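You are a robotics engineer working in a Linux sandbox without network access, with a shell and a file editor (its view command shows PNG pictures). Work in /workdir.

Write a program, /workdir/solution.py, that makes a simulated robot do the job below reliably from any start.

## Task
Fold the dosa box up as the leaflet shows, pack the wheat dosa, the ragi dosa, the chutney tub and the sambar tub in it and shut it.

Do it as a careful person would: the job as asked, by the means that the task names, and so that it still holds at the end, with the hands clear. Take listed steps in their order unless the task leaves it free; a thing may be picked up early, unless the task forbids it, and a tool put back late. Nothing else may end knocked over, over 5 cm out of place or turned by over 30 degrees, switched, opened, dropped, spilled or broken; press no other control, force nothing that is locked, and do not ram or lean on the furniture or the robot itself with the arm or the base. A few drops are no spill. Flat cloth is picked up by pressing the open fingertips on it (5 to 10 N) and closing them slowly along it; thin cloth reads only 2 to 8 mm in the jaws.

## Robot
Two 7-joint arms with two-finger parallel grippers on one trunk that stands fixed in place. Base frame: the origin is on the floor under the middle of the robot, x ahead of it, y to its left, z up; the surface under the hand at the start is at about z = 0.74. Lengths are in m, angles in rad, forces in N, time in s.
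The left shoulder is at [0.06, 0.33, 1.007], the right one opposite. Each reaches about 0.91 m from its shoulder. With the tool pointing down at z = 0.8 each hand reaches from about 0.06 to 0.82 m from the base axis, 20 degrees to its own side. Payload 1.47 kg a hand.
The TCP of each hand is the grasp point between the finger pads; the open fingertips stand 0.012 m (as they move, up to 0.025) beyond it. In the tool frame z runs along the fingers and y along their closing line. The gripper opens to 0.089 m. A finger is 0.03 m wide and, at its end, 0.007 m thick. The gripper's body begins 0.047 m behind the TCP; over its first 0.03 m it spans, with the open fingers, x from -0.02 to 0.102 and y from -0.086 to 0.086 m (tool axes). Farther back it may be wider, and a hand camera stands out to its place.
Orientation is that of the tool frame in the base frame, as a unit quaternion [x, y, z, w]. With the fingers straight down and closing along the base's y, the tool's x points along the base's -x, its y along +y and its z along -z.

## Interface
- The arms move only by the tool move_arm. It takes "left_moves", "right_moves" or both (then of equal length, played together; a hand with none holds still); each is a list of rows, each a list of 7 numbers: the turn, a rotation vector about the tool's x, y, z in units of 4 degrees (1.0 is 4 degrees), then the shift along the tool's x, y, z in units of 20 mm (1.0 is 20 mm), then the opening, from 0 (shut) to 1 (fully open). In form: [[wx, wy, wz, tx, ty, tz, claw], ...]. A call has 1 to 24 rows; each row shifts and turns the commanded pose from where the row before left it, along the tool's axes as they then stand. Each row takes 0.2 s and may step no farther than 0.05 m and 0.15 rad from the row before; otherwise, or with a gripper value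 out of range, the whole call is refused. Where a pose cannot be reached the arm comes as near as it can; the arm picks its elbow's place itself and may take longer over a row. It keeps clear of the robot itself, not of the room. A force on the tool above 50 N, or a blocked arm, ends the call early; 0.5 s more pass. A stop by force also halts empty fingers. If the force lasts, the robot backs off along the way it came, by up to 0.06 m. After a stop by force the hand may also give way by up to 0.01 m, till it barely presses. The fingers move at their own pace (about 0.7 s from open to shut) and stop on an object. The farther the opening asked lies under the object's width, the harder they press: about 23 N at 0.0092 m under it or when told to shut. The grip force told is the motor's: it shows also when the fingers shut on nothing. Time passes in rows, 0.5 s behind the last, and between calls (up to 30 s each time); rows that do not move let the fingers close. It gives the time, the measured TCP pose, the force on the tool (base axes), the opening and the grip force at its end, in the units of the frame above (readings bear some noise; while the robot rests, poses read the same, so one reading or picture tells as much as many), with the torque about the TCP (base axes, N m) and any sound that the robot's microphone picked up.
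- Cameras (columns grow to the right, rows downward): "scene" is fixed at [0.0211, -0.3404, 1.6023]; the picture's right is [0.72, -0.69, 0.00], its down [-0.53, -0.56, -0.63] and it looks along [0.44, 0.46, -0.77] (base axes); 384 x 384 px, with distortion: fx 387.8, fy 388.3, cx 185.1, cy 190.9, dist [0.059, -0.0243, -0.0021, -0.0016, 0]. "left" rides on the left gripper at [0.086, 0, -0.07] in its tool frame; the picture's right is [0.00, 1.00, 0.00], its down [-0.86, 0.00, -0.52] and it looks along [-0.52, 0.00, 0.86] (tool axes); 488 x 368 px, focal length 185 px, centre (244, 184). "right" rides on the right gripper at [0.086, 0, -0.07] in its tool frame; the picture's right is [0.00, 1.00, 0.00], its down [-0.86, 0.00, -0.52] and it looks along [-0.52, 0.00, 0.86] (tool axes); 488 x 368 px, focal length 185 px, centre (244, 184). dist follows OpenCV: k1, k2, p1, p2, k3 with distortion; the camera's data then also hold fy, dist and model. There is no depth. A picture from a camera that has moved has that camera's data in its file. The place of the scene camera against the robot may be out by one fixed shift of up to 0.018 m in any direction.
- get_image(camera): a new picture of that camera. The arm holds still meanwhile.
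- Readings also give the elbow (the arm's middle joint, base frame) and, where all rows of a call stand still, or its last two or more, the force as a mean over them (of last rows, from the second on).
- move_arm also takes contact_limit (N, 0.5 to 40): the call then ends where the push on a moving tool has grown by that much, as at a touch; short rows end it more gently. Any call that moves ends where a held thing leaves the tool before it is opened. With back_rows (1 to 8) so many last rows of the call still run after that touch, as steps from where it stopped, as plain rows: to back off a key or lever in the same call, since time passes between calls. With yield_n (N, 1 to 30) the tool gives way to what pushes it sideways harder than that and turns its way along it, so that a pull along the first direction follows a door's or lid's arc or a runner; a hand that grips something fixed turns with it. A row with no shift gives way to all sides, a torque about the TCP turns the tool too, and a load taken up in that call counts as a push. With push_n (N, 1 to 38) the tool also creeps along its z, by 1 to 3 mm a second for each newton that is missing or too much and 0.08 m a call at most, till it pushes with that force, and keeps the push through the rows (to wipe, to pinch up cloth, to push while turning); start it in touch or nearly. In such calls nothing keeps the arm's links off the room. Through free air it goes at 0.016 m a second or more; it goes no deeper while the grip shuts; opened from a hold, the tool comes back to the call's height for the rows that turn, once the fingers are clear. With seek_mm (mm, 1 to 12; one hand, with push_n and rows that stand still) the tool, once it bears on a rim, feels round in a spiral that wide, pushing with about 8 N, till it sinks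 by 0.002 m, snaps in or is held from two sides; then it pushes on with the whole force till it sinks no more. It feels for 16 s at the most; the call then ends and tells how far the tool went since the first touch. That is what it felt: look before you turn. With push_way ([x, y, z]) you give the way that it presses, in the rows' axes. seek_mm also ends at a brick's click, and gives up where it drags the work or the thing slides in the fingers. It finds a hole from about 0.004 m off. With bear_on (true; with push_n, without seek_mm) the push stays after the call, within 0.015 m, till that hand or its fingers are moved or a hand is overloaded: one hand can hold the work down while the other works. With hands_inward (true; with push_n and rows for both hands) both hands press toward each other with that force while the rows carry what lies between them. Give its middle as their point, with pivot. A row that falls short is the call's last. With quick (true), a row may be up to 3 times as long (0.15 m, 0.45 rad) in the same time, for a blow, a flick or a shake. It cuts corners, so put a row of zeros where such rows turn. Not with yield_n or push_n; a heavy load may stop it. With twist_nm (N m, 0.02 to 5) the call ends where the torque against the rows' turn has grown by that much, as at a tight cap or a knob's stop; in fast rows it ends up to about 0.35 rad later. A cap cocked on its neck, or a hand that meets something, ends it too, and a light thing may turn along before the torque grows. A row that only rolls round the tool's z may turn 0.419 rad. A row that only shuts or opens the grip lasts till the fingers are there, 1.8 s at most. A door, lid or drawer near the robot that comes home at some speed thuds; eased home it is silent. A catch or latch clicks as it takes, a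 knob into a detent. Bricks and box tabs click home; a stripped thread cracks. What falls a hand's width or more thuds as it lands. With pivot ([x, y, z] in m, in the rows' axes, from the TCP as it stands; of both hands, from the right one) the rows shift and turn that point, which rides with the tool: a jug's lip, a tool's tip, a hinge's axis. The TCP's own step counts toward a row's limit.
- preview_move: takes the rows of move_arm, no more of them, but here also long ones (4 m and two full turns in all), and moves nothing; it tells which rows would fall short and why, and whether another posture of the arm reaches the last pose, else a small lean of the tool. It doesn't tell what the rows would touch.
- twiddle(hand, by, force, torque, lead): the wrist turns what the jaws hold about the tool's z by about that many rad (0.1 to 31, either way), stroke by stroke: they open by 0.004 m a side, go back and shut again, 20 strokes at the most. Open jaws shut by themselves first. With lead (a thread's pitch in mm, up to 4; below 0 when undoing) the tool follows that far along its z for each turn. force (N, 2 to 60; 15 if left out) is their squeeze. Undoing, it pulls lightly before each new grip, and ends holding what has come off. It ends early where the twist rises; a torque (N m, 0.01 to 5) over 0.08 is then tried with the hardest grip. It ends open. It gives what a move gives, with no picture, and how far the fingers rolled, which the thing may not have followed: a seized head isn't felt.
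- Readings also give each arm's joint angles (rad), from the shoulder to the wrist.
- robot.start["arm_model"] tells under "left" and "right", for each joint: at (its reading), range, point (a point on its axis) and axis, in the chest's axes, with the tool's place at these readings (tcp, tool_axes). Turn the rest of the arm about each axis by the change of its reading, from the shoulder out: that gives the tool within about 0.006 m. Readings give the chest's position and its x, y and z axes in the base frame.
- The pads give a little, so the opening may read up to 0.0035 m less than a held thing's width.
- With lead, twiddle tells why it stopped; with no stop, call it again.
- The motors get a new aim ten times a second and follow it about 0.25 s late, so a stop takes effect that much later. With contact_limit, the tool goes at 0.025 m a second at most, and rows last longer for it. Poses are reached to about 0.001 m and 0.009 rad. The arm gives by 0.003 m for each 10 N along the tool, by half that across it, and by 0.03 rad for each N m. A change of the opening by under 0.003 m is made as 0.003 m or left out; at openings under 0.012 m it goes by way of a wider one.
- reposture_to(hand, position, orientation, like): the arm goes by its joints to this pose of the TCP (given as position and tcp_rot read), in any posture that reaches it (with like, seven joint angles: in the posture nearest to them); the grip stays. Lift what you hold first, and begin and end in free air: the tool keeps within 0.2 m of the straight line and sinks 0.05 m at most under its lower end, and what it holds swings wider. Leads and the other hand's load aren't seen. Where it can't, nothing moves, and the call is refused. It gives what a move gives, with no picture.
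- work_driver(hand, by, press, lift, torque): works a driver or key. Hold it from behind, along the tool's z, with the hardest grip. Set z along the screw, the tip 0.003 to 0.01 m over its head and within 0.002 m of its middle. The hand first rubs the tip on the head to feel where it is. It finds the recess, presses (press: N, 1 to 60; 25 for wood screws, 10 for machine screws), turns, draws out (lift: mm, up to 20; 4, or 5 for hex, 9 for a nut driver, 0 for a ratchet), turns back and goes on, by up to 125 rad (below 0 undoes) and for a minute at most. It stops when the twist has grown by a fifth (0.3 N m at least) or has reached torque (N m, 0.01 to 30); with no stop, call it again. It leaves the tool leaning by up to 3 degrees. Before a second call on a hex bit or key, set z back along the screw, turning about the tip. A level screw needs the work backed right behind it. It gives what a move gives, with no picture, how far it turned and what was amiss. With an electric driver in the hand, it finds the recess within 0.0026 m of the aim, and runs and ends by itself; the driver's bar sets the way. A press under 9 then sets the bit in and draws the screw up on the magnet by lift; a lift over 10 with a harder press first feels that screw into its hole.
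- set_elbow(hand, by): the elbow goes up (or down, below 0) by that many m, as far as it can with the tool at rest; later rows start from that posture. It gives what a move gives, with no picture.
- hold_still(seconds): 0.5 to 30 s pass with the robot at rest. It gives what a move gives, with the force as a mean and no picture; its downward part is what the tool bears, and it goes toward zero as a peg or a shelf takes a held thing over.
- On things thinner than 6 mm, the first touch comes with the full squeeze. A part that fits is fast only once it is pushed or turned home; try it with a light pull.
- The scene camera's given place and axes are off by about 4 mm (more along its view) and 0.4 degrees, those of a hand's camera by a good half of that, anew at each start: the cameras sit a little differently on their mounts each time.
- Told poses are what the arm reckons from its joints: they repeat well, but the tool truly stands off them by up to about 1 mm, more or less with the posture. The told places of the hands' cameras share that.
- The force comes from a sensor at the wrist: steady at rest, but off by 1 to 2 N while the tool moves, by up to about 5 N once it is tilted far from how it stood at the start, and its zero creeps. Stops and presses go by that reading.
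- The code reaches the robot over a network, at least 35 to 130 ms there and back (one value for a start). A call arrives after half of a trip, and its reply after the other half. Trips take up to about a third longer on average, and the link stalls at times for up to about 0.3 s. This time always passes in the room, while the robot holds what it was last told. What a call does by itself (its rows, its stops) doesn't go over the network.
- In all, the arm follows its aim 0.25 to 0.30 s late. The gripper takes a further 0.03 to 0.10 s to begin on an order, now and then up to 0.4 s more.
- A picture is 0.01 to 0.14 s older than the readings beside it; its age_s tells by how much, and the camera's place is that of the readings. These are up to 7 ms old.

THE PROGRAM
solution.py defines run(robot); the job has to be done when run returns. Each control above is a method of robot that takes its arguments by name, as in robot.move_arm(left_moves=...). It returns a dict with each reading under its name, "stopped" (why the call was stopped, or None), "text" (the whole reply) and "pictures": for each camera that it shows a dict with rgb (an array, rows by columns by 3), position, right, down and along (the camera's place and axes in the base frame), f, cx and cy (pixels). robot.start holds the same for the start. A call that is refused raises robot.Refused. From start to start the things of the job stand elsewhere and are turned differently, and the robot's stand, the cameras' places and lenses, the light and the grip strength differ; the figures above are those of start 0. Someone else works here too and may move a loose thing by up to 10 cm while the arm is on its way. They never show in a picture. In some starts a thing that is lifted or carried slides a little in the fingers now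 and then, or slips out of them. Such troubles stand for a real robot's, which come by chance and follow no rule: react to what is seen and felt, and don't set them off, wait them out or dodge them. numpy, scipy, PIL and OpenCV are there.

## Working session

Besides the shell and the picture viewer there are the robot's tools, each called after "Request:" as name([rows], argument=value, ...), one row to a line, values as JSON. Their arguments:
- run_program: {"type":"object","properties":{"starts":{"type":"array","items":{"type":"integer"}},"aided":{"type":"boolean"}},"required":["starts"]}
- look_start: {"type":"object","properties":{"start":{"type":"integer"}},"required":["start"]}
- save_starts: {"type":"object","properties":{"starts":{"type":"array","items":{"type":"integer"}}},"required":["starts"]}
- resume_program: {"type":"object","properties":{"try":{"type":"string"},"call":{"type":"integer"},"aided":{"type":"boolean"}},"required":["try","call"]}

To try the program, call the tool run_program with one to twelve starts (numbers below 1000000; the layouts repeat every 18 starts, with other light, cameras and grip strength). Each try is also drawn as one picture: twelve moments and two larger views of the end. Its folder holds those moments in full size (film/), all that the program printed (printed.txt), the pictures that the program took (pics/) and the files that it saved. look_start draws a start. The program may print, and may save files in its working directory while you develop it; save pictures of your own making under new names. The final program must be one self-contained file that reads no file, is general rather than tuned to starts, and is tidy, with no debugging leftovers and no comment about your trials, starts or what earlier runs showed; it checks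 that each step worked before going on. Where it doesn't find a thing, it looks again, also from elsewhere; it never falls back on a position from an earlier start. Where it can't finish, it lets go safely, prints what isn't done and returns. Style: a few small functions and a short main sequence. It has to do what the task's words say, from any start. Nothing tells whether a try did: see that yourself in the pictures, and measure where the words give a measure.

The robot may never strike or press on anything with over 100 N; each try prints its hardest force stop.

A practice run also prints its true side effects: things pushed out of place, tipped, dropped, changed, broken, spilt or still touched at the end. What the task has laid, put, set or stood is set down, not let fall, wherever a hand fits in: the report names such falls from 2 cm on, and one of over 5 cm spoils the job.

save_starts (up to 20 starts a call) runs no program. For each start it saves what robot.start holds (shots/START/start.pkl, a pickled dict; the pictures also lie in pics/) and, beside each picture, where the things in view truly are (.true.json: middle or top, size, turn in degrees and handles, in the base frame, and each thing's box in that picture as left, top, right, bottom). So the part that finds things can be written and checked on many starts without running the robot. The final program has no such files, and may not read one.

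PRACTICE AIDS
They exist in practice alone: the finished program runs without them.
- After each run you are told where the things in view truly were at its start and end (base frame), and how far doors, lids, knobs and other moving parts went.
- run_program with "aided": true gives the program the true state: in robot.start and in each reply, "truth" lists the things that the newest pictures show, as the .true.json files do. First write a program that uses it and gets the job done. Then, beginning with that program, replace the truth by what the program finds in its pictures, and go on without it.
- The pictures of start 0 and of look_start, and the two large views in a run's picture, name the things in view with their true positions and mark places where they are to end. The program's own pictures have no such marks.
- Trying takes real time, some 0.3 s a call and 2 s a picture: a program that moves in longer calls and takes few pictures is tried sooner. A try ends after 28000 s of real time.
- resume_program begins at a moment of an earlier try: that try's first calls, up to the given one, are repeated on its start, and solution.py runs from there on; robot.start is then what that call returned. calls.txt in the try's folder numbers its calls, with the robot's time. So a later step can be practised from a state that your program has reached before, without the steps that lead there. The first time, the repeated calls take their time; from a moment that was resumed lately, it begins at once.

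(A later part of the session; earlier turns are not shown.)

```bash
cd /workdir && cat src/d_plan.py
```

```text
# ---------------------------------------------------------------- planning

HOVER, AMPLE = 0.9, 0.015  # the TCP's height between jobs; the margin of reach and room that is enough
PARK = {"left": np.array([0.32, 0.48, 0.97]), "right": np.array([0.40, -0.28, 0.97])}
HERE = np.zeros((1, 3))


def over(pose, height=HOVER):
    return pose._replace(p=np.r_[pose.p[:2], max(pose.p[2], height)])


def parked(arm, up=0.0):
    return Pose(PARK[arm.side] + up * Z, attitude(0), 0.0)


def lookout(arm, x=0.37, y=0.2):
    return Pose(np.array([x, HALVES[arm.side] * y, 1.08]), attitude(180), 0.0)


def margins(room, arm, places, poses):
    """How much reach and room an arm has on its way through poses, for the box at each place; and its balls."""
    poses = [over(poses[0]), *poses, over(poses[-1])][:len(poses) + min(len(poses), 2)]
    p = placed(places, np.array([pose.p for pose in poses]))
    R = rot(Z, places[:, 2])[:, None] @ np.array([pose.R for pose in poses])
    q, limits = arm.chain.solve(p.reshape(-1, 3), R.reshape(-1, 3, 3))
    balls = arm.chain.balls(q).reshape(len(places), -1, 4)
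    leaps = np.abs(np.diff(q.reshape(len(places), -1, 7), axis=1)).max((1, 2))
    margin = np.minimum(limits.reshape(len(places), -1).min(1), room.around(balls) + 0.01) - (leaps > 2.5)
    tips = [p + R @ [x, y * (w / 2 + 0.006), tip(w)] for p, R, w in poses for x in (-0.015, 0.015) for y in (-1, 1)]
    for height, clearance in ((0.012, room.ground), (0.006, room.inboard)):
        low = np.array([point for point in tips if point[2] < TABLE + height])
        if len(low):
            margin = np.minimum(margin, clearance(placed(places, low)))
    return margin, balls


def aids(cell, move, box, places, arm):
    """Each aid that the other arm may give, or its rest, with its margins and its balls for the box at each place."""
    if not move.helps:
        balls = arm.chain.balls(posture(arm, parked(arm))[None])
        return [(None, np.full(len(places), np.inf), balls.repeat(len(places), 0))]
    found = []
    for aid in [aid for aid in move.helps if move.admits(box, aid)]:
        margin, balls = margins(cell.room, arm, places, move.helping(box, aid))
        spare = move.firm - np.linalg.norm((balls[:, 0, :3] - arm.chain.shoulder) * LEVEL, axis=1)
        found.append((aid, move.rate(np.minimum(margin, spare), arm, aid), balls))
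    return found


def assess(cell, move, box, places):
    """For the box at each place the best margin of a move, and its working arm, its way and the other hand's aid."""
    best, choices = np.full(len(places), -0.03), [(None, None, None)] * len(places)
    for arm in [arm for arm in cell.arms if arm.side in move.hands]:
        helps = None
        for how in move.ways:
            margin, balls = margins(cell.room, arm, places, move.poses(box, how))
            margin = move.rate(np.minimum(margin, move.leeway(cell.room, box, places, how)), arm, how)
            if helps is None and np.any(margin > best):
                helps = aids(cell, move, box, places, arm.other)
            for aid, its_margin, its_balls in helps or []:
                both = np.minimum(margin, its_margin)
                for k in np.flatnonzero(both > best):
                    room = min(both[k], gap(balls[k], its_balls[k]) + 0.015)
                    if room > best[k]:
                        best[k], choices[k] = room, (arm, how, aid)
    return best, choices


def choose(cell, move):
    """The best way to make a move with the box where it is: its margin, arm, way and aid."""
    best, choices = assess(cell, move, cell.box, HERE)
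    return best[0], *choices[0]


def room_at(cell, places):
    """How much room the box has at each place, also with its tray let down; below zero if it cannot slide there."""
    now, box = cell.box.place, Box(folds=cell.box.folds)
    rim = np.r_[box.rim(), box.front_edge()]
    rim = rim[distance_to_hull(rim) < 0.012][::2]
    here, there = cell.room.ground(placed(now[None], rim)), cell.room.ground(placed(places, rim))
    room = np.minimum(there, cell.room.inboard(placed(places, np.array([0 * X, 0.2 * X]))) - 0.06)
    for t in np.linspace(0, 1, 25)[1:-1]:
        free = np.flatnonzero(room > 0)
        passing = cell.room.ground(placed(now + t * (places[free] - now), rim))
        room[free[passing < np.minimum(np.minimum(here, there[free]), 0.012) - 0.004]] = -1
    return room


def distance_to_hull(points):
    hull = cv2.convexHull(points[:, :2].astype(np.float32))
    return np.array([cv2.pointPolygonTest(hull, (x, y), True) for x, y, _ in points])


def best_place(cell, moves, places, known):
    """Of these places the one that best unites room for the moves with a short slide; and its merit."""
    box, room, cost = Box(folds=cell.box.folds), room_at(cell, places), 0.02 * apart(places, cell.box.place)
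    merit, order = np.full(len(places), -0.02), np.argsort(cost)
    for some in np.array_split(order[room[order] > 0], np.sum(room > 0) // 60 + 1):
        margin = np.minimum(room[some], AMPLE)
        for move in moves:
            alive = margin - cost[some] > merit.max()
            some, margin = some[alive], margin[alive]
            new = [k for k in some if (move, *places[k]) not in known]
            if new:
                known.update(zip([(move, *places[k]) for k in new], assess(cell, move, box, places[new])[0]))
            margin = np.minimum(margin, [known[(move, *places[k])] for k in some])
        merit[some] = margin - cost[some]
    return places[np.argmax(merit)], merit.max()


def place_for(cell, moves):
    """The nearest place at which the box can have these moves made, or as many of the first ones as can be."""
    step, known = np.array([0.03, 0.03, 12]), {}
    for count in range(len(moves), 0, -1):
        place, merit = best_place(cell, moves[:count], grid(cell.box.place, (0.24, 0.24, 108), step), known)
        for finer in (2, 4) if merit > -0.02 else ():
            place, merit = best_place(cell, moves[:count], grid(place, step / finer, step / finer), known)
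        if merit > (0.002 if count > 1 else -0.015):
            return place
    raise Trouble("there is no room on the table to work on the box")


def apart(places, place):
    return np.linalg.norm((places - place) * [1, 1, 0.003], axis=-1)


def is_free(cell, arm, postures, others, least):
    """Whether the arm keeps as clear on its way through these postures as it is at their ends."""
    legs = [np.linspace(a, b, 3 + int(np.abs(b - a).max() / 0.1)) for a, b in zip(postures, postures[1:])]
    balls = arm.chain.balls(np.concatenate(legs))
    room = [gap(balls, others), np.min(balls[:, :7, 2] - balls[:, :7, 3], axis=1) - TABLE - 0.05]
    if cell.room:
        room += [gap(balls, cell.box.balls()), cell.room.around(balls)]
    return room[0][-1] > least and all(r.min() > min(r[0], r[-1], 0.02) - 0.008 for r in room)


def posture(arm, pose):
    return arm.chain.solve(pose.p[None], pose.R[None])[0][0]


def route(cell, arm, now, goal, least):
    """Postures that lead an arm from where it now is to a goal, straight or drawn in toward its shoulder; or None."""
    start, ways = now[arm], [[goal]]
    for pose in (parked(arm), parked(arm, 0.1), lookout(arm)):
        rest = posture(arm, pose)
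        for turns in ((start[0], goal[0]), (rest[0], rest[0])):
            early, late = (np.r_[turn, rest[1:6], q[6]] for turn, q in zip(turns, (start, goal)))
            ways += [[early, goal], [late, goal], [early, late, goal]]
    others = arm.other.chain.balls(now[arm.other][None])[0]
    return next((way for way in ways if is_free(cell, arm, [start, *way], others, least)), None)


def routes(cell, goals):
    """The steps (arm, posture) that bring the arms to these postures past each other."""
    start = {arm: arm.read("joint angles") for arm in cell.arms}
    final = gap(*[arm.chain.balls(q[None])[0] for arm, q in {**start, **goals}.items()])
    aside = [(arm, np.r_[posture(arm, parked(arm))[:6], start[arm][6]]) for arm in goals]
    openings = [], *[[step] for step in aside], aside
    for least, first, order in product((min(final, 0.02) - 0.005, -0.02), openings, (1, -1)):
        now, steps = dict(start), []
        for arm, goal in first + list(goals.items())[::order]:
            way = route(cell, arm, now, goal, least)
            if way is None:
                break
            steps += [(arm, q) for q in way]
            now[arm] = goal
        else:
            return steps
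    raise Trouble("the arms find no free way")


def travel(cell, goals):
    """Bring hands over their poses, high enough to clear the box."""
    height = max(HOVER, cell.box.rim()[:, 2].max() + 0.05)
    for left in (2, 1, 0):
        try:
            for arm in goals:
                if arm.aim.p[2] < height - 0.005:
                    arm.go(over(arm.aim, height))
            for arm, q in routes(cell, {arm: posture(arm, over(pose, height)) for arm, pose in goals.items()}):
                arm.reposture(q)
            break
        except Trouble:
            if not left:
                raise
            for arm in cell.arms:
                upright = attitude(np.degrees(np.arctan2(arm.aim.R[1, 0], arm.aim.R[0, 0])))
                arm.run(Pose(R=upright), Pose(arm.aim.p + 0.06 * unit(parked(arm, 0.1).p - arm.aim.p)))
    for arm, pose in goals.items():
        if abs(arm.aim.w - pose.w) > 0.002:
            arm.go(Pose(w=pose.w))
```

```bash
cd /workdir && sed -n 1,330p src/e_moves.py
```

```text
# ---------------------------------------------------------------- the moves

class Move:
    """One piece of work: its ways, the working hand's chief poses in each, and how it is performed.

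    Its doubts are lists of the folds that it may leave behind; one of each list is picked by looking.
    """

    ways, helps, doubts, hands, tried = [None], [], [], list(HALVES), ()
    firm = np.inf  # how far from its shoulder the other hand can give its aid
    eyes = 1  # how many hands look at the box beforehand

    def rate(self, margin, arm, way):
        """A margin as it counts: no more than plenty, and less for a way that has been tried before."""
        return np.minimum(margin, 2 * AMPLE) - 0.008 * ((arm, way) in self.tried)

    def leeway(self, room, box, places, how):
        """Any further margin that the move needs, for the box at each place."""
        return np.inf

    def first(self, box):
        """The moves that have to be made before this one."""
        return []

    def outcome(self, box):
        """The box as it should be afterwards."""
        return box

    def done(self, box):
        return True


def fits_beside(box, pose):
    """Whether the hand's body is clear of the box."""
    return gap(np.c_[pose.p + Chain.HAND[1:, :3] @ pose.R.T, Chain.HAND[1:, 3]], box.balls()) > -0.005


class Held(Move):
    """A move for which the other hand presses the card onto the table at one of some spots."""

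    push, firm = np.zeros(3), 0.73

    def hold_at(self, *spots):
        self.helps = list(product(spots, range(0, 360, 45)))

    def helping(self, box, aid):
        spot, toward = aid
        R = box.attitude(toward, toward, 15)
        return [tips_at(box.at(*spot, CARD + 0.006), R, 0.0)]

    def admits(self, box, aid):
        return fits_beside(box, *self.helping(box, aid))

    def brace(self, arm, box, aid):
        arm.go(*self.helping(box, aid))
        arm.bear(box.R @ self.push)


class Fork:
    """Poses of open fingers whose narrow sides face a crease: r runs outward from it, z up from the table."""

    WIDTH = 0.05

    def __init__(self, box, name, inward, along):
        panel = PANELS[name]
        self.out, self.along = box.R @ heading(panel.out), box.R @ heading(panel.out + 90)
        self.o = box.at(*panel.hinge, 0) + along * self.along
        self.R, self.side = box.attitude(panel.out + 180 * inward), 1 if inward else -1

    def pose(self, r, z, finger=0, roll=0.0, yaw=0.0):
        across = finger * (self.WIDTH / 2 + 0.0025)
        return tips_at(self.o + r * self.out + across * self.along + z * Z, rot(Z, yaw) @ rot(self.out, roll) @ self.R,
                       self.WIDTH, 0.015 * self.side, across * np.sign(self.along @ self.R[:, 1]))

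    def arc(self, radius, deg):
        """Against the outer face of the panel, which stands at this angle."""
        return self.pose(radius * cos(deg) + CARD / 2 * sin(deg), CARD / 2 * (1 - cos(deg)) + radius * sin(deg))

    def offset(self, arm, *place):
        return arm.pose().p - self.pose(*place).p


def press_edge(arm, fork, length, first, push):
    """Feel for the table beside a panel, then press one finger on the panel's edge; gives how far out that was."""
    arm.go(fork.pose(length + 0.009, 0.005, *first))
    arm.sync()
    arm.run(fork.pose(length + 0.009, -0.004, *first), step=0.001, contact_limit=3)
    floor = fork.offset(arm, length + 0.009, 0, *first)[2]
    if floor > 0.002:
        raise Trouble("the fingers did not come down on the table")
    arm.sync()
    rises = 0.0003 * push["push_n"] * max((arm.aim.p - arm.chain.shoulder) @ fork.out, 0)  # as the arm gives
    fork.o = fork.o + (floor - rises) * Z
    arm.go(fork.pose(length + 0.009, 0.0002 + rises, *first), fork.pose(length + 0.002, 0.0002 + rises, *first))
    arm.go(fork.pose(length + 0.002, 0.0002, *first), STAY, STAY, **push)
    for _ in range(5):
        felt = fork.offset(arm, length, 0, *first) @ fork.out
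        if felt < -0.008:
            break
        if arm.force() @ fork.out > 0.75 * push["push_n"]:
            return felt
        arm.go(STAY, STAY, STAY, **push)
    raise Trouble("the finger missed the card's edge")


def lift_edge(arm, fork, length, force, rise):
    """Raise a flat panel: one finger presses on its edge and rises, then the other takes over from lower down."""
    roll, yaw = np.degrees(np.array([rise, 0.0035]) / (fork.WIDTH + 0.005))
    push = dict(push_n=force, push_way=[fork.side, 0, 0])
    felt = press_edge(arm, fork, length, (1, 0, yaw), push)

    def out(z):
        return 0.002 + np.sqrt(length ** 2 - z ** 2)

    arm.go(*[fork.pose(out(rise * t), 0.0002 + 1.06 * rise * t, 1, roll * t, yaw)
             for t in (0.05, 0.15, 0.3, 0.5, 0.75, 1)], **push)
    arm.go(*[fork.pose(out(rise), 0.0002 + 1.06 * rise, 1, roll, yaw * t) for t in (0.5, 0)],
           *[fork.pose(out(rise), 0.0008, -1, roll, -yaw * t) for t in (0.3, 0.6, 1)], **push)
    heights = rise + (length * sin(48) - rise) * np.linspace(0, 1, 8 + int(length / 0.018))[1:] ** (1 + 1.6 * length)
    arm.go(*[fork.pose(out(z), z - rise + 0.0008, -1, roll * max(0, 1 - k / 3), -yaw * np.clip(2 - k / 3, 0, 1))
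             for k, z in enumerate(heights, 1)], **push)
    arm.sync()
    fork.o = fork.o + felt * fork.out


class Crease(Held):
    """Raise a panel by pressing on its edge, and hold it bent to a peak from which it springs back to rest."""

    def __init__(self, name, length, force, peak, dwell, rest, spots, shifts=(0,)):
        self.name, self.length, self.force, self.peak, self.dwell, self.rest = name, length, force, peak, dwell, rest
        self.ways = [(inward, along) for along in shifts for inward in (False, True)]
        self.push = -4 * heading(PANELS[name].out)
        self.doubts = [[{name: a} for a in np.arange(0, 115, 2.5)]]
        self.hold_at(*spots)

    def first(self, box):
        return [Tip(*Tip.BACK)] if PANELS[self.name].parent == "lid" and box.folds["base"] < 12 else []

    def poses(self, box, how):
        fork = Fork(box, self.name, *how)
        return [fork.pose(self.length + 0.009, 0.005), fork.arc(self.length - 0.01, self.peak)]

    def perform(self, arm, box, how):
        fork, radius, angle = Fork(box, self.name, *how), self.length - 0.0095, box.folds.get(self.name, 0)
        if angle < 40:
            lift_edge(arm, fork, self.length, self.force, 0.005 if self.length < 0.06 else 0.01)
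        else:
            arm.go(fork.pose(self.length + 0.009, 0.03), fork.arc(radius, min(angle - 15, 50)), step=0.02)
        way = [fork.arc(radius, a) for a in np.linspace(65, self.peak, 2 + int((self.peak - 65) / 20))]
        arm.go(*way, step=0.008)
        arm.wait(self.dwell)
        arm.go(*way[::-1], fork.pose(self.length, self.length + 0.01), step=0.02)

    def outcome(self, box):
        ears = {name: -16 for name, panel in PANELS.items() if panel.parent == self.name and "ear" in name}
        return box.folded({self.name: self.rest, **ears})

    def done(self, box):
        return box.folds[self.name] > self.rest - 10


class Ears(Held):
    """Swing a standing side's two ears in with the shut fingers, then set the side upright again."""

    def __init__(self, half):
        self.g, self.half, self.peaks = HALVES[half], half, {"front": 145, "back": 145}
        self.ways = [self.g * camera for camera in (90, 45, 135, 0, 180, -90, -45, -135)]
        self.doubts = [[{f"{half} {ear} ear": a} for a in np.arange(-20, 125, 3.5)] for ear in self.peaks]
        self.hold_at(*[(u, -0.045 * self.g) for u in (0, 0.04, -0.04)])

    def against(self, box, camera, spot, normal, lean_to=0, lean=0):
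        """The shut fingertips beside a spot of the card that faces this way."""
        block = attitude(camera)
        aside = block @ (np.tanh(4 * normal @ block) * [0.015, 0.0065, 0])
        return tips_at(box.at(*(spot + CARD / 2 * normal + aside)), box.attitude(camera, lean_to, lean), 0.0)

    def ear(self, box, camera, end, deg, z=0.01):
        mirror = np.array([end, self.g, 1])
        spot = np.array([0.0833, 0.1022, z]) + 0.036 * heading(-deg)
        return self.against(box, camera, mirror * spot, mirror * heading(90 - deg), 90 - 90 * end, 6)

    def poses(self, box, camera):
        return [self.ear(box, camera, end, deg, z) for end in (-1, 1)
                for deg, z in ((-40, 0.075), (-40, 0.01), (145, 0.01), (60, 0.075))]

    def perform(self, arm, box, camera):
        for ear, peak in self.peaks.items():
            def at(deg, z=0.01):
                return self.ear(box, camera, 1 if ear == "back" else -1, deg, z)
            arm.go(at(-40, 0.075), at(-40), step=0.03)
            arm.go(*map(at, (-15, 10, 35, 60, 75, 90, 105, 120, 133, peak)), step=0.01)
            arm.wait(4)
            arm.go(*map(at, (120, 105, 90, 75, 65)), at(60, 0.075), step=0.02)
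        way = [self.against(box, camera, np.array([0, self.g * (0.1 + r), z]), self.g * Y)
               for r, z in ((0.025, 0.075), (0.025, 0.035), (0.01, 0.035), (0, 0.035))]
        arm.go(*way[:3])
        arm.run(way[3], step=0.003, contact_limit=3)
        arm.go(*way[1::-1])

    def outcome(self, box):
        return box.folded({f"{self.half} {ear} ear": 83 for ear in self.peaks})

    def done(self, box):
        self.peaks = {ear: peak for ear, peak in self.peaks.items() if box.folds[f"{self.half} {ear} ear"] < 74}
        return not self.peaks


class Roll(Held):
    """Push the raised front wall upright, roll the inner wall down behind it and press its tabs home."""

    STRIP = ("front wall", "wall top", "inner wall")
    OVER = ((92, 62, 0), (66, 70, 0), (40, 86, 0), (8, 93, 0), (-10, 92, 0), (-23, 85, 0), (-25, 72, 0), (-27, 52, 0),
            (-26, 52, 42), (-27, 44, 38), (-26, 36, 33))
    ROUND = ((-30, 75, 70), (-30, 36, 70), (-67.5, 40, 70), (-67.5, 49, 70), (-27, 49, 30))  # if it is curled already
    ASTRIDE = ((-24, 70, 34), (-24, 40, 34))  # if it is down already
    DOWN = ((-26, 28, 29), (-27, 17, 29), (-28, 10, 30))

    ways, push = [90, -90], 2 * X

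    def __init__(self):
        curls = [(a, *curl) for a in range(12, 64, 3) for curl in ((0, 0), (54, 24), (54, 55))]
        self.doubts = [[dict(zip(self.STRIP, angles)) for angles in [*curls, (90, 90, 90)]]]
        self.hold_at((0.035, -0.035), (0.035, 0.035), (0.05, 0))

    def finger(self, box, camera, r, z, w, v=0.0):
        """The inner fingertip r outside the front crease and z over the table, at the opening w; all in mm."""
        return tips_at(box.at(-END - (r + w / 2) / 1000, v, z / 1000), box.attitude(camera), w / 1000)

    def poses(self, box, camera):
        return [self.finger(box, camera, *spot) for spot in (self.OVER[0], self.OVER[7], self.DOWN[-1])]

    def perform(self, arm, box, camera):
        def at(*spot):
            return self.finger(box, camera, *spot)

        curl = box.folds.get("inner wall", 0)
        lead = self.OVER if curl < 40 else self.ROUND if curl < 80 else self.ASTRIDE
        way = [at(*spot) for spot in lead + self.DOWN]
        arm.go(Pose(w=way[0].w), way[0])
        arm.go(*way[1:-6], step=0.008)
        arm.go(*way[1:][-6:], step=0.003)
        self.squeeze(arm, box, at)
        arm.go(Pose(w=0.04))
        arm.go(at(-23, 70, 40))
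        for v in (0, 0.05, -0.05):
            arm.go(at(-3.5, 70, 0, v), STAY, STAY, at(-3.5, 57, 0, v))
            if not arm.run(at(-3.5, 44, 0, v), contact_limit=5):
                raise Trouble("the front wall sprang back")
            arm.go(*[STAY] * 6, push_n=25)
            arm.sync()
            if arm.readings["clicks"] >= 2:
                return
            arm.go(at(-3.5, 70, 0, v))
        raise Trouble("the tabs did not click home")

    def squeeze(self, arm, box, at):
        """Pinch the two walls together in several bites, lifting the tabs over the base."""
        for _ in range(8):
            w = 1000 * arm.pose().w
            if w < 10.1:
                break
            bite = [at(5.5 - less, z, less)._replace(w=max(less / 1000 - 0.01, 0))
                    for less, z in np.linspace((w - 2, 7.5), (max(w - 12, 9), 14), 6)]
            relax = [Pose(bite[-1].p - down * Z) for down in (0.002, 0.004, 0.004)]
            if arm.run(at(-w, 7, w + 2.5), STAY) or arm.run(*bite, STAY, *relax):
                arm.other.sync()
                arm.other.bear(box.R @ self.push)
        if arm.pose().w > 0.0115:
            raise Trouble("the inner wall does not come down")

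    def outcome(self, box):
        locked = [*self.STRIP, "left side", "right side", "left front ear", "right front ear"]
        return box.folded(dict.fromkeys(locked, 90))

    def done(self, box):
        return min(box.folds[name] for name in self.STRIP) > 80


def pinch(box, how, lean, tipped, w, back=0.0):
    """The fingers round a side wall of the tray, which is tipped backward by an angle."""
    g, camera = how
    turn, hinge = rot(box.R[:, 1], tipped), box.at(END, 0, CARD / 2)
    p, R, _ = tips_at(box.at(0.02 * lean / 45, g * SIDE, 0.019), box.attitude(camera, 180, lean), 0.0)
    return Pose(hinge + turn @ (p - back * R[:, 2] - hinge), turn @ R, w)


def grasp_wall(arm, open_pose):
    arm.go(open_pose, step=0.02)
    arm.go(Pose(w=0.0015))
    if not 0.001 < arm.pose().w < 0.006:
        raise Trouble("the fingers did not get hold of the side wall")


class Slide(Move):
    """Take the box by a standing side and slide it to another place."""

    def __init__(self, box, goal):
        self.goal = goal
        self.ways = [(g, camera) for half, g in HALVES.items() for camera in (0, 180)
                     if box.folds.get(half + " side", 0) > 70]

    def poses(self, box, how):
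        tipped = box.folds.get("base", 0)
        return [pinch(Box(place), how, tipped, tipped, 0.035) for place in np.linspace(box.place, self.goal, 4)]

    def perform(self, arm, box, how):
        way = self.poses(box, how)
        grasp_wall(arm, way[0])
        arm.go(*[pose._replace(w=None) for pose in way[1:]], STAY, step=0.015)
        arm.go(Pose(w=0.035))

    def outcome(self, box):
        return Box(self.goal, box.folds)


class Spread(Move):
    """Lean a side outward, so that the lid's wing gets past it."""

    def __init__(self, half):
        self.ways = [(HALVES[half], 180)]

    def poses(self, box, how):
        p, R, w = pinch(box, how, 0, 0, 0.035)
        turn, crease = rot(box.R[:, 0], -5 * how[0]), box.at(0, how[0] * SIDE, CARD / 2)
        return [Pose(p, R, w), Pose(crease + turn @ (p - crease), turn @ R, w)]

    def perform(self, arm, box, how):
        upright, leaning = self.poses(box, how)
```

```bash
cd /workdir && sed -n 330,600p src/e_moves.py
```

```text
        upright, leaning = self.poses(box, how)
        grasp_wall(arm, upright)
        arm.go(leaning._replace(w=None))
        arm.wait(4)
        arm.go(leaning)


class Tip(Move):
    """Take the tray by a side and turn it about the back wall's crease, while the lid lies on the table."""

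    BACK = (91, 40)  # up to the back wall, then down to where the crease bears the tray

    ways = [(-1, 0), (1, 0)]
    doubts = [[{"base": a * lid_down, "back wall": a} for a in np.arange(0, 60, 2) for lid_down in (0, 1)]]

    def __init__(self, *angles):
        self.angles = angles

    def leeway(self, room, box, places, how):
        return room.ground(placed(places, box.front_edge())) + 0.004

    def poses(self, box, how):
        start = box.folds.get("base", 0)
        near = pinch(box, how, 45, start, 0.035, 0.05)
        return [near, *[pinch(box, how, 45, a, 0.035) for a in (start, *self.angles)]]

    def perform(self, arm, box, how):
        near, around = self.poses(box, how)[:2]
        arm.go(near)
        grasp_wall(arm, around)
        for start, end in zip((box.folds.get("base", 0), *self.angles), self.angles):
            arm.go(*[pinch(box, how, 45, a, None) for a in np.linspace(start, end, 2 + int(abs(end - start) / 7))[1:]])
            arm.wait(7 if end > start else 2)
        arm.go(Pose(w=0.035))
        arm.go(pinch(box, how, 45, self.angles[-1], 0.035, 0.05))

    def outcome(self, box):
        if self.angles[-1]:
            return box.folded({"base": 36, "back wall": 36})
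        return box.folded({"base": 0, "back wall": box.folds["back wall"] - 3, "lid": -1})

    def done(self, box):
        return box.folds["back wall"] > 12 and (box.folds["base"] > 12) == (self.angles[-1] > 0)


def on_lid(box, phi, a):
    """A point of the lid's outer face, a from its crease, when lid and back wall together are turned by phi."""
    wall = min(90, phi - np.interp(phi, (35, 95), (0, 7)))
    return box.at(END + WALL * cos(wall) + a * cos(phi) + CARD / 2 * sin(phi), 0,
                  CARD / 2 + WALL * sin(wall) + a * sin(phi) - CARD / 2 * cos(phi))


class Shut(Move):
    """One hand swings the lid over and backs the back wall; the other stops the box and guides the flap in."""

    ways, helps, eyes = [90, -90], [180, 0], 2
    doubts = [[{"back wall": a, "lid": b, "flap": 88 if b > 60 else 60}
               for a, b in [*product(range(24, 60, 4), range(-4, 60, 4)), *product([89], range(64, 96, 4))]]]

    def first(self, box):
        return [Spread(half) for half in HALVES if self.tried and not box.is_shut()]

    def forward(self, box, R):
        """Which way the tool's y runs toward the box's front."""
        return -np.sign(R[:, 1] @ box.R[:, 0])

    def ridge(self, box, camera, phi, away=0.0):
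        """The shut fingers' back against the ridge between lid and flap."""
        lean, up = np.interp(phi, (21, 41), (12, 22)), np.interp(phi, (21, 41), (0.03, 0.02))
        R = box.attitude(camera, 0, lean)
        return tips_at(on_lid(box, phi, 0.164) + away * box.R[:, 0] + up * R[:, 2], R, 0.0,
                       y=self.forward(box, R) * (0.0055 + 0.2 * up))

    def sweep(self, box, camera):
        """The poses from behind the open lid till it is nearly upright."""
        start = min(box.folds["back wall"] + box.folds["lid"], 40)
        behind = self.ridge(box, camera, start, 0.03)
        return [behind, *[self.ridge(box, camera, phi) for phi in np.linspace(start, 70, 8)]]

    def face(self, box, camera, phi, a, lean, w):
        """The front fingertip on the lid."""
        R = box.attitude(camera, 0, lean)
        edge = w / 2 + 0.0055 * np.clip((180 - phi - lean) / 10, 0, 1)
        return tips_at(on_lid(box, phi, a), R, w, y=self.forward(box, R) * edge)

    def clamp(self, box, camera, ajar, w, behind):
        """The rear fingertip behind the back wall, the front one on the lid."""
        depth = 0.0065 * cos(ajar) + CARD / 2 - (0.0055 + behind) * sin(ajar)
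        R = box.attitude(camera, 0, ajar + np.degrees(np.arcsin(depth / w)))
        return tips_at(box.at(0.088 + behind, 0, 0.043), R, w, y=-self.forward(box, R) * w / 2)

    def stop(self, box, camera, u, z):
        return tips_at(box.at(u - 0.015, 0, z), box.attitude(camera), 0.0)

    def poses(self, box, camera):
        return [self.sweep(box, camera)[0], self.face(box, camera, 95, 0.143, 22, 0.0),
                self.face(box, camera, 122, 0.115, 22, 0.088), self.clamp(box, camera, 0, 0.074, 0)]

    def helping(self, box, camera):
        return [self.stop(box, camera, u, z) for u, z in ((-0.097, 0.035), (-0.118, 0.068))]

    def admits(self, box, camera):
        return True

    def brace(self, arm, box, camera):
        self.camera = camera
        arm.go(self.stop(box, camera, -0.097, 0.035), self.stop(box, camera, -0.089, 0.035), step=0.02)

    def guide(self, arm, box, *spots, step=0.005):
        arm.go(*[self.stop(box, self.camera, *spot) for spot in spots], STAY, step=step)

    def perform(self, arm, box, camera):
        behind, *sweep = self.sweep(box, camera)
        arm.go(behind)
        arm.go(*sweep, *[self.face(box, camera, phi, 0.143, 22, 0.0) for phi in (82, 95)], step=0.02)
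        arm.go(self.face(box, camera, 108, 0.135, 22, 0.088), self.face(box, camera, 122, 0.115, 22, 0.088), step=0.008)
        self.guide(arm.other, box, (-0.1, 0.045), (-0.12, 0.068), step=0.04)
        arm.go(*[self.face(box, camera, *spot, 0.088) for spot in ((132, 0.1, 20), (144, 0.085, 18), (154, 0.074, 18))],
               self.clamp(box, camera, 19, 0.088, 0.009), step=0.008)
        box = Box(box.place - 0.004 * box.R[:, 0])
        arm.go(self.clamp(box, camera, 17.5, 0.074, 0), STAY, step=0.0015)
        jammed = arm.other.run(self.stop(box, self.camera, -0.116, 0.043), contact_limit=3)  # the box was pushed along
        if not jammed:
            self.tuck(arm, box, camera)
        arm.by(box.R @ [0.005, 0, 0.02], step=0.02)
        arm.go(over(behind)._replace(w=None))

    def tuck(self, arm, box, camera):
        """Push the flap behind the front wall and hold the lid down till its creases have set."""
        self.guide(arm.other, box, (-0.116, 0.064), (-0.105, 0.062), (-0.095, 0.06), (-0.085, 0.056), (-0.0755, 0.054))
        arm.go(self.clamp(box, camera, 8, 0.074, 0), STAY, step=0.002)
        self.guide(arm.other, box, (-0.09, 0.055), (-0.11, 0.07))
        arm.go(self.clamp(box, camera, -2, 0.074, 0), step=0.002)
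        arm.wait(12)

    def outcome(self, box):
        shut = dict.fromkeys(["left back ear", "right back ear", "left wing", "right wing", "flap"], 88)
        return Box(box.place - 0.005 * box.R[:, 0], {**box.folds, **shut, "back wall": 89, "lid": 92})

    def done(self, box):
        return box.is_shut()


class Press(Move):
    """Press the shut lid down at its front till it is flush with the walls."""

    ways, doubts = [180, 0, 90, -90], Shut.doubts

    def first(self, box):
        return [] if box.is_shut() else [Shut()]

    def poses(self, box, camera):
        return [tips_at(box.at(-0.055, 0, z), box.attitude(camera), 0.0) for z in (0.075, 0.0495)]

    def perform(self, arm, box, camera):
        above, below = self.poses(box, camera)
        arm.go(above)
        arm.run(below, step=0.003, contact_limit=8)
        if arm.pose().p[2] > below.p[2] + 0.004:
            raise Trouble("the lid does not go all the way down")
        arm.wait(2)

    def done(self, box):
        return box.is_shut()


def holding(food, point, camera, lean_to=0.0, lean=0.0):
    """The open fingers round a food whose underside is at this point."""
    tips = point + (0.004 + 0.02 * sin(lean)) * Z
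    return tips_at(tips, attitude(camera, lean_to, lean), food.width)._replace(w=food.width + 0.019)


def footprint(food, point, turn):
    """Balls that cover a food as it is seen from above."""
    middles = point + np.outer(np.linspace(-0.5, 0.5, 9) * (food.length - food.width), heading(turn))
    return np.c_[middles * LEVEL, np.full(9, food.width / 2)]


def fingerprints(pose):
    """Balls that cover the fingertips as they are seen from above."""
    p, R, w = pose
    tips = np.array([p + R @ [x, k * (w / 2 + 0.004), tip(w)] for x in (-0.011, 0, 0.011) for k in (-1, 1)])
    return np.c_[tips * LEVEL, np.full(6, 0.004)]


class Lay(Move):
    """Set the foods down in the tray, coming from the board's side and with the camera away from the lid."""

    ways = [-90, -135, 180, 135, 90]

    def __init__(self, arm):
        self.hands = [arm.side]

    def leeway(self, room, box, places, toward):
        return np.sum((room.board_middle - places)[:, :2] * rot(Z, places[:, 2] + toward)[:, :2, 0], 1) - 0.27

    def poses(self, box, toward):
        spots = [0.19 * heading(toward) + Carry.HEIGHT * Z, *[(*food.spot, CARD) for food in FOODS.values()]]
        return [holding(FOODS["wheat dosa"], box.at(*spot), box.place[2] + 180) for spot in spots]


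class Carry(Move):
    """Take a food and carry it, a little over the walls' height and round the lid, to over its spot in the tray."""

    HEIGHT, OVER = 0.068, 0.055  # of the food's underside on its way; of the hand over its grip, for a last look
    SLACK = list(product((0.0095, 0.004), repeat=2))  # between the food and each open finger

    def __init__(self, arm, box, name, seen):
        self.hands, self.food, (self.point, turn) = [arm.side], FOODS[name], seen[name]
        x, y, _ = arm.chain.shoulder - self.point
        self.lean = np.degrees(np.arctan2(y, x)), np.interp(np.hypot(x, y), (0.66, 0.76), (0, 18))  # to reach far
        walls = [(x, y, 0, 0.009) for x, y, z in box.rim() if 0.01 < z - TABLE < 0.06]
        others = [footprint(FOODS[other], *seen[other]) for other in seen if other != name]
        self.near = np.concatenate([walls, *others, *arm.bumps])
        long = self.food.length > self.food.width
        grips = [max([(camera, slack) for slack in self.SLACK], key=lambda grip: self.room(box, *grip))
                 for camera in (turn + np.array([0, 180]) if long else box.place[2] + np.arange(0, 360, 30))]
        enough = max(self.room(box, *grip) for grip in grips) - 0.002
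        ways = [((box.place[2] + 180 - grip[0]) % 360 - back, *grip) for grip in grips for back in (0, 360)
                if self.room(box, *grip) > enough]
        self.ways = sorted([way for way in ways if abs(way[0]) < 300], key=lambda way: abs(way[0]))

    def around(self, camera, slack):
        middle = self.point + (slack[0] - slack[1]) / 2 * heading(camera + 90)
        return holding(self.food, middle, camera, *self.lean)._replace(w=self.food.width + sum(slack))

    def room(self, box, camera, slack):
        """How clear the open hand is of the box and the other food, as far as that matters; tight counts less."""
        pose = self.around(camera, slack)
        return min(gap(fingerprints(pose), self.near), 0.004) + 0.3 * sum(slack) + 0.02 * fits_beside(box, pose)

    def poses(self, box, how):
        turn, camera, slack = how
        around, spot, (u, v, _) = self.around(camera, slack), self.food.spot, (self.point - box.o) @ box.R
        round_lid = u > 0.03 and not in_tray(box, self.point)
        wide = np.copysign(0.19, v)
        via = [(u / 2 if abs(v) > 0.19 else u, wide), (0, wide)] if round_lid else np.linspace((u, v), spot, 4)[1:3]
        return [around, around._replace(p=around.p + (TABLE + self.HEIGHT - self.point[2]) * Z)] + [
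            holding(self.food, box.at(*place, self.HEIGHT), camera + share * turn)
            for place, share in zip([*via, spot], (0.5, 1, 1))]

    def grasp(self, arm, around):
        """Feel down round the food and close the fingers in small steps, no further than it takes to hold it."""
        arm.go(around._replace(p=around.p + self.OVER * Z))
        if arm.run(around, step=0.003, contact_limit=3.5):
            arm.bumps.append(fingerprints(around))
            raise Trouble("the fingers came down on something")
        for w in np.arange(self.food.width + 0.0033, self.food.width - 0.012, -0.0031):
            arm.go(Pose(w=w), STAY)
            if arm.read("gripper_force") > self.food.grip:
                return
        raise Trouble("the fingers found nothing to hold")


def set_down(arm, pose):
    """Lower what the hand holds till it stands, and let go of it."""
    arm.run(Pose(pose.p + min(0.028, arm.aim.p[2] - pose.p[2]) * Z, pose.R), step=0.025)
    arm.run(Pose(pose.p - 0.001 * Z), step=0.003, contact_limit=2.5)
    arm.run(Pose(w=arm.aim.w + 0.012))


def put_back(arm, way):
    """Go back as far as the hand has come on its way, and set the food down where it was."""
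    def gone(pose):
        return np.linalg.norm((pose.p - way[0].p) * LEVEL)

    passed = [pose for pose in way[:0:-1] if gone(pose) < gone(arm.aim) - 0.005]
    arm.run(*[Pose(pose.p + 0.015 * Z, pose.R) for pose in passed], step=0.025)
    set_down(arm, way[0])
```

```bash
cd /workdir && cat src/g_job.py; cat dev/meet.py dev/first.py dev/plan_test.py
```

```text
# ---------------------------------------------------------------- the job

class Cell:
    """The arms and what is known of the box and the room."""

    def __init__(self, robot):
        readings = dict(robot.start)
        self.arms = left, right = [Arm(robot, readings, side) for side in HALVES]
        left.other, right.other = right, left
        self.box, self.room = Box((0.5, 0.1, 0)), None  # the search for the blank spreads from mid-table


def refit(views, box, span):
    """The box as the pictures show it, sought within span if it is not where it was."""
    found = fit(views, box)
    if agreement(views, found) > 0.85:
        return found
    return max(found, fit(views, search(views, box, span)), key=lambda trial: agreement(views, trial))


def measure(cell, views, doubts=()):
    """Take the box's place and folds from these pictures and, for a doubtful fold, from closer by; or give False."""
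    span = (0.12, 0.12, 32) if cell.room else (0.2, 0.3, 176)
    box = cell.box
    for trials in doubts:
        fits = [refit(views, guess, span) for guess in (box, scan(views, box, trials)[0])]
        box = Box(max(fits, key=lambda trial: agreement(views, trial)).place, box.folds)
        best, clarity = scan(views, box, trials)
        if clarity < 4:
            spot = best.rim()[RIM.panel == list(PANELS).index([*trials[0]][-1])].mean(0)
            arm = min(cell.arms, key=lambda arm: np.linalg.norm(arm.aim.p - spot))
            glance(cell, arm, spot, (0, 60, -60, 120, -120, 180))
            views = [*views, View(arm)]
            best = scan(views, box, trials)[0]
        box = best
    box = refit(views, box, span)
    if agreement(views, box) > 0.65:
        cell.box = box
    return cell.box is box


def survey(cell, doubts=()):
    """Look over the whole table from high up; find the box and map what stands round it."""
    for spot in ((), (0.43, 0.16), (0.33, 0.17)):
        travel(cell, {arm: lookout(arm, *spot) for arm in cell.arms})
        views = [View(arm) for arm in cell.arms]
        if measure(cell, views, doubts):
            cell.room = Room(views, cell.box, cell.room)
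            return views
    raise Trouble("the box is not to be seen")


def get_bearings(cell):
    """Find the blank, and learn from views of it from all sides how the cameras sit on the hands."""
    for _ in range(3):
        views = survey(cell)
        for arm in cell.arms:
            for cameras in ((70, 110, -70, -110), (0, 30, -30)):
                glance(cell, arm, cell.box.at(0.03, 0, 0), cameras)
                views.append(View(arm))
        cell.box = fit(views, cell.box, calibrate=True)
        if min(agreement([view], cell.box) for view in views) > 0.65:
            cell.room = Room(views[:2], cell.box)
            return
    raise Trouble("the pictures of the blank do not agree")


def glance(cell, arm, spot, cameras, z=0.94):
    """Bring a hand's camera over a spot of the table, or as near to it as there is room."""
    poses = [Pose(spot * LEVEL - back * X + z * Z, attitude(camera), 0.0)
             for back in (0, 0.05, 0.1) for camera in cameras]
    best = max(poses, key=lambda pose: min(margins(cell.room, arm, HERE, [pose])[0][0], AMPLE))
    travel(cell, {arm: best, arm.other: parked(arm.other)})


def track(cell, arms, doubts=()):
    """Measure the box anew from where these hands are; gives how far it has strayed."""
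    before = cell.box
    if not measure(cell, [View(arm) for arm in arms], doubts):
        raise Trouble("the box is not where it was")
    return np.linalg.norm(cell.box.rim() - before.rim(), axis=1).max()


def take_up(cell, move):
    """Bring the hands over their places for a move, following the box if it strays."""
    for _ in range(3):
        margin, arm, how, aid = choose(cell, move)
        if margin < -0.01:
            break
        other = move.helping(cell.box, aid)[0] if move.helps else parked(arm.other)
        travel(cell, {arm: move.poses(cell.box, how)[0], arm.other: other})
        if track(cell, [arm, arm.other][:move.eyes]) < 0.015:
            return arm, how, aid
    raise Trouble("the hands cannot get at the box")


def withdraw(*arms):
    for arm in arms:
        arm.unbear()
        if arm.aim.p[2] < HOVER - 0.005:
            arm.run(over(arm.aim))


def carry_out(cell, move):
    arm, how, aid = take_up(cell, move)
    move.tried += ((arm, how), (arm.other, aid))
    if move.helps:
        move.brace(arm.other, cell.box, aid)
        track(cell, [arm, arm.other][:move.eyes])
    move.perform(arm, cell.box, how)
    cell.box = move.outcome(cell.box)
    withdraw(arm, arm.other)
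    track(cell, cell.arms if move.helps else [arm], move.doubts)


def achieve(cell, move, later=()):
    """Make a move until the pictures show that it has worked; the later ones count if the box has to slide."""
    for _ in range(4):
        for earlier in move.first(cell.box):
            achieve(cell, earlier, [move, *later])
        try:
            if not isinstance(move, Slide) and cell.box.can_slide() and choose(cell, move)[0] < 0.002:
                make_room(cell, [move, *later])
            carry_out(cell, move)
            if move.done(cell.box):
                return
        except Trouble as trouble:
            print("Trying again:", trouble)
            let_go(cell)
            may_topple = cell.box.folds.get("base", 0) > 12 and not isinstance(move, Tip)
            survey(cell, Tip.doubts + move.doubts if may_topple else move.doubts)
    raise Trouble("the card does not stay as it is folded")


def make_room(cell, moves):
    """Slide the box to where the hands can make these moves on it."""
    for _ in range(4):
        survey(cell)
        goal = place_for(cell, moves)
        if apart(goal, cell.box.place) > 0.006:
            slides = [Slide(cell.box, cell.box.place + share * (goal - cell.box.place)) for share in (1, 0.7, 0.4)]
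            achieve(cell, max(slides, key=lambda slide: min(choose(cell, slide)[0], 0)))
        if apart(goal, cell.box.place) < 0.012:
            return


def work(cell, moves):
    make_room(cell, moves)
    for k, move in enumerate(moves):
        achieve(cell, move, moves[k + 1:])


def let_go(cell):
    """Free both hands and raise them."""
    for arm in sorted(cell.arms, key=lambda arm: arm.give is not None):
        arm.sync()
        with suppress(Trouble):
            if arm.give is None and arm.read("gripper_force") > 2 and arm.pose().w > 0.001:
                arm.run(Pose(w=min(arm.pose().w + 0.02, FULL)))
            withdraw(arm)


def spot_food(cell, view, food):
    return find_food(view, food, cell.room, cell.box)


def locate(cell, arm, name):
    """Look for a food from here, then from over the board and the tray, then from high up."""
    for spot, z in ((None, None), (cell.room.board_middle, 1.02), (cell.box.o, 0.94)):
        if z:
            glance(cell, arm, spot, (180, 150, 120, 90), z)
        found = spot_food(cell, View(arm), FOODS[name])
        if found:
            return found
    for view in survey(cell):
        found = spot_food(cell, view, FOODS[name])
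        if found:
            return found
    raise Trouble(f"the {name} is not to be seen")


def is_packed(box, food, point, turn):
    askew = abs(sin(turn - box.place[2])) * (food.length - food.width) / 2
    return np.all(np.abs(((point - box.o) @ box.R)[:2] - food.spot) + askew < 0.014)


def approach(cell, arm, name, found):
    """Bring the open hand close over a food, following it if it strays; gives the move and its poses."""
    seen = {name: found}
    for _ in range(5):
        move = Carry(arm, cell.box, name, seen)
        margin, _, how, _ = choose(cell, move)
        if margin < -0.02:
            break
        around = move.poses(cell.box, how)[0]
        travel(cell, {arm: around, arm.other: parked(arm.other)})
        view, found = peer(cell, arm, FOODS[name], around)
        others = {other: spot_food(cell, view, FOODS[other]) for other in FOODS if other != name}
        seen.update({other: place for other, place in others.items() if place}, **{name: found})
        if np.linalg.norm(found[0] - move.point) < 0.015:
            move = Carry(arm, cell.box, name, seen)
            for way in move.ways:
                if abs(way[0] - how[0]) < 12:
                    return move, move.poses(cell.box, way)
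    raise Trouble("the hand cannot get at the food")


def peer(cell, arm, food, around):
    """Look at a food from close over it, else from a little aside; gives the picture and the food's place."""
    near = Pose(around.p + Carry.OVER * Z, around.R)
    for shift in ((0, 0, 0), (0, 0.06, -0.07), (0, -0.06, -0.07), (-0.06, 0, -0.1), (0.05, 0, -0.1)):
        arm.run(Pose(near.p + near.R @ shift, near.R), STAY)
        view = View(arm)
        found = spot_food(cell, view, food)
        if found:
            if any(shift):
                arm.go(near)
            return view, found
    raise Trouble("the food is not where it was")


def fetch(cell, arm, name, found):
    """Take a food and set it down in the tray; if it slips or the tray has strayed, put it back."""
    move, way = approach(cell, arm, name, found)
    move.grasp(arm, way[0])
    before, slips = cell.box, arm.slips
    why = arm.run(*[pose._replace(w=None) for pose in way[1:]], step=0.025, carrying=True)
    if not why and not (measure(cell, [View(arm)]) and apart(cell.box.place, before.place) < 0.01):
        why = "the box has strayed"
    if why:
        put_back(arm, way)
    else:
        set_down(arm, holding(move.food, cell.box.at(*move.food.spot, CARD), cell.box.place[2] + 180))
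    if why or arm.slips > slips:
        raise Trouble(why or "the food slipped in the fingers")
    withdraw(arm)


def put_in(cell, arm, name):
    """Pack a food, until it has been set down in the tray and is seen lying at its spot."""
    arm.bumps = []
    for _ in range(7):
        try:
            found = locate(cell, arm, name)
            if len(arm.bumps) > 1 and is_packed(cell.box, FOODS[name], *found):
                return
            fetch(cell, arm, name, found)
            track(cell, [arm])
            if is_packed(cell.box, FOODS[name], *locate(cell, arm, name)):
                return
        except Trouble as trouble:
            print("Trying again:", trouble)
            let_go(cell)
            make_room(cell, [Lay(arm), Shut()])
    raise Trouble(f"the {name} does not get into the box")


def side(half):
    spots = [(u, -0.04 * HALVES[half]) for u in (0, 0.05, -0.05)]
    return Crease(half + " side", length=0.0485, force=11, peak=154, dwell=6, rest=87, spots=spots,
                  shifts=(0, 0.035, -0.035))


def front():
    spots = [(0.04, -0.04), (0.04, 0.04), (0.05, 0)]
    return Crease("front wall", length=0.1015, force=7, peak=90, dwell=3, rest=45, spots=spots)


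def wing(half):
    spots = [(u, -0.045 * HALVES[half]) for u in (0.2275, 0.2)]
    return Crease(half + " wing", length=0.0395, force=8, peak=154, dwell=8, rest=87, spots=spots)


def flap():
    spots = [(0.2, v) for v in (0, 0.045, -0.045)]
    return Crease("flap", length=0.04, force=9, peak=111, dwell=0.5, rest=55, spots=spots)


def fold_tray(cell):
    first, second = sorted(map(side, HALVES), key=lambda move: -choose(cell, move)[0])
    achieve(cell, first)
    work(cell, [second, *map(Ears, HALVES), front(), Roll()])


def fold_lid(cell):
    work(cell, [Tip(*Tip.BACK), *map(wing, HALVES), flap(), Tip(0)])


def pack(cell):
    arm = min(cell.arms, key=lambda arm: np.linalg.norm(arm.chain.shoulder - cell.room.board_middle))
    make_room(cell, [Lay(arm), Shut()])
    missing = list(FOODS)
    for _ in range(3):
        for name in missing:
            put_in(cell, arm, name)
        glance(cell, arm, cell.box.o, (cell.box.place[2] + 180,))
        track(cell, [arm])
        missing = [name for name, food in FOODS.items() if not is_packed(cell.box, food, *locate(cell, arm, name))]
        if not missing:
            return
    raise Trouble("the food does not stay in its places")


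def shut(cell):
    achieve(cell, Shut())
    achieve(cell, Press())


STEPS = {"find the blank": get_bearings, "fold the sides, the ears and the front wall": fold_tray,
         "fold the back wall, the wings and the flap": fold_lid, "pack the food": pack, "shut the lid": shut}


def run(robot):
    cell = Cell(robot)
    for k, step in enumerate(STEPS.values()):
        try:
            step(cell)
        except Exception as trouble:
            print(f"Stopped, as {trouble}. Not done: {', '.join(list(STEPS)[k:])}.")
            return let_go(cell)
    print("The box is folded, packed and shut.")
exec(open('/workdir/dev/off.py').read())
for run,k,mv,loc in (('067_start250',26,Tip(91,40),(-33,-101.4,102.1)),('067_start246',37,Tip(0),(-19.7,102,59))):
    L=load(run); e=L['log'][k]; c=cell_of(L,2); c.box=Box(*e['post'])
    rd=L['pics'][e['pics'][-1]]['readings']; c.arms[0].readings.update(rd)
    mg,arm,how,aid=choose(c,mv); print(run,c.box.place,mg,arm.side,how)
    l=arm.other; lb=l.balls(); print(' other q',l.read('joint angles'),'park q',posture(l,parked(l)).round(2),'own q',arm.read('joint angles'))
    for P in [over(mv.poses(c.box,how)[0])]+mv.poses(c.box,how)+[Pose(c.box.at(*np.array(loc)/1000),mv.poses(c.box,how)[-1 if k==37 else 0].R)]:
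        q=posture(arm,P); b=arm.chain.balls(q[None])[0]
        D=np.linalg.norm(b[:,None,:3]-lb[None,:,:3],axis=2)-b[:,None,3]-lb[None,:,3]; i,j=np.unravel_index(D.argmin(),D.shape)
        print('  ',P.p.round(3),q.round(2),'gap %.3f'%D.min(),i,j,b[i].round(3),lb[j].round(3))
exec(open('/workdir/dev/off.py').read())
from multiprocessing import Pool
import os
best={}
for d in sorted(glob.glob('/workdir/runs/0[56][0-9]_*')):
    if os.path.exists(d+'/log.pkl') and int(d.split('/')[-1][:3]) in (56,59,61,65): best[int(d.split('start')[-1])%18]=d.split('/')[-1]
def one(k):
    L=load(best[k]); c=cell_of(L,1)
    m=[choose(c,side(h))[0]*1000 for h in HALVES]
    return k,best[k],c.box.place.round(2),np.round(m),round(c.room.front,2)
for r in Pool(2).map(one,sorted(best),1): print(*r)
exec(open('/workdir/dev/off.py').read())
from multiprocessing import Pool
def one(run):
    L=load(run); c=cell_of(L,min(k for k in L['states'] if k>0)); boxes=[c.box]; out=[run+' %s front %.2f\n  '%(c.box.place.round(2),c.room.front)]
    def room(moves):
        for _ in range(4):
            t=time.time(); g=place_for(c,moves)
            if apart(g,c.box.place)>.006:
                S=[Slide(c.box,c.box.place+s*(g-c.box.place)) for s in (1,.7,.4)]; s=max(S,key=lambda s:min(choose(c,s)[0],0))
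                out.append('[%.2f %.2f %.0f; %.0f %ds]'%(*s.goal,choose(c,s)[0]*1000,time.time()-t)); c.box=s.outcome(c.box); boxes.append(c.box)
            if apart(g,c.box.place)<.012: return
    def do(m,later=()):
        if c.box.can_slide() and choose(c,m)[0]<.002: room([m,*later])
        mg,arm,how,aid=choose(c,m); out.append('%s %.0f%s'%(getattr(m,'name',type(m).__name__),mg*1000,arm and arm.side[0])); c.box=m.outcome(c.box)
    def wk(ms):
        room(ms)
        for k,m in enumerate(ms): do(m,ms[k+1:])
    try:
        first, second = sorted(map(side, HALVES), key=lambda move: -choose(c, move)[0]); do(first)
        wk([second,*map(Ears,HALVES),front(),Roll()]); wk([Tip(91,40),*map(wing,HALVES),flap(),Tip(0)])
        arm=min(c.arms, key=lambda arm: np.linalg.norm(arm.chain.shoulder - c.room.board_middle))
        room([Lay(arm),Shut()])
        seen={}
        for n in FOODS:
            T=[p['truth'][n] for p in L['pics'] if n in p['truth']][0]; seen[n]=(np.r_[T['centre'][:2],.75],T['yaw'])
        for n in FOODS:
            m=Carry(arm,c.box,n,seen); mg,_,how,_=choose(c,m); del seen[n]
            out.append('%s %.0f(%d:%s)'%(n[:3],1000*mg,len(m.ways),how and '%.0f,%s'%(how[0],how[2])))
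        do(Shut())
    except Trouble as e: out.append('TROUBLE %s'%e)
    print(' '.join(out),flush=True)
    return plan_map(c,boxes)
sheet(Pool(2).map(one,sys.argv[1:],1),3)
```

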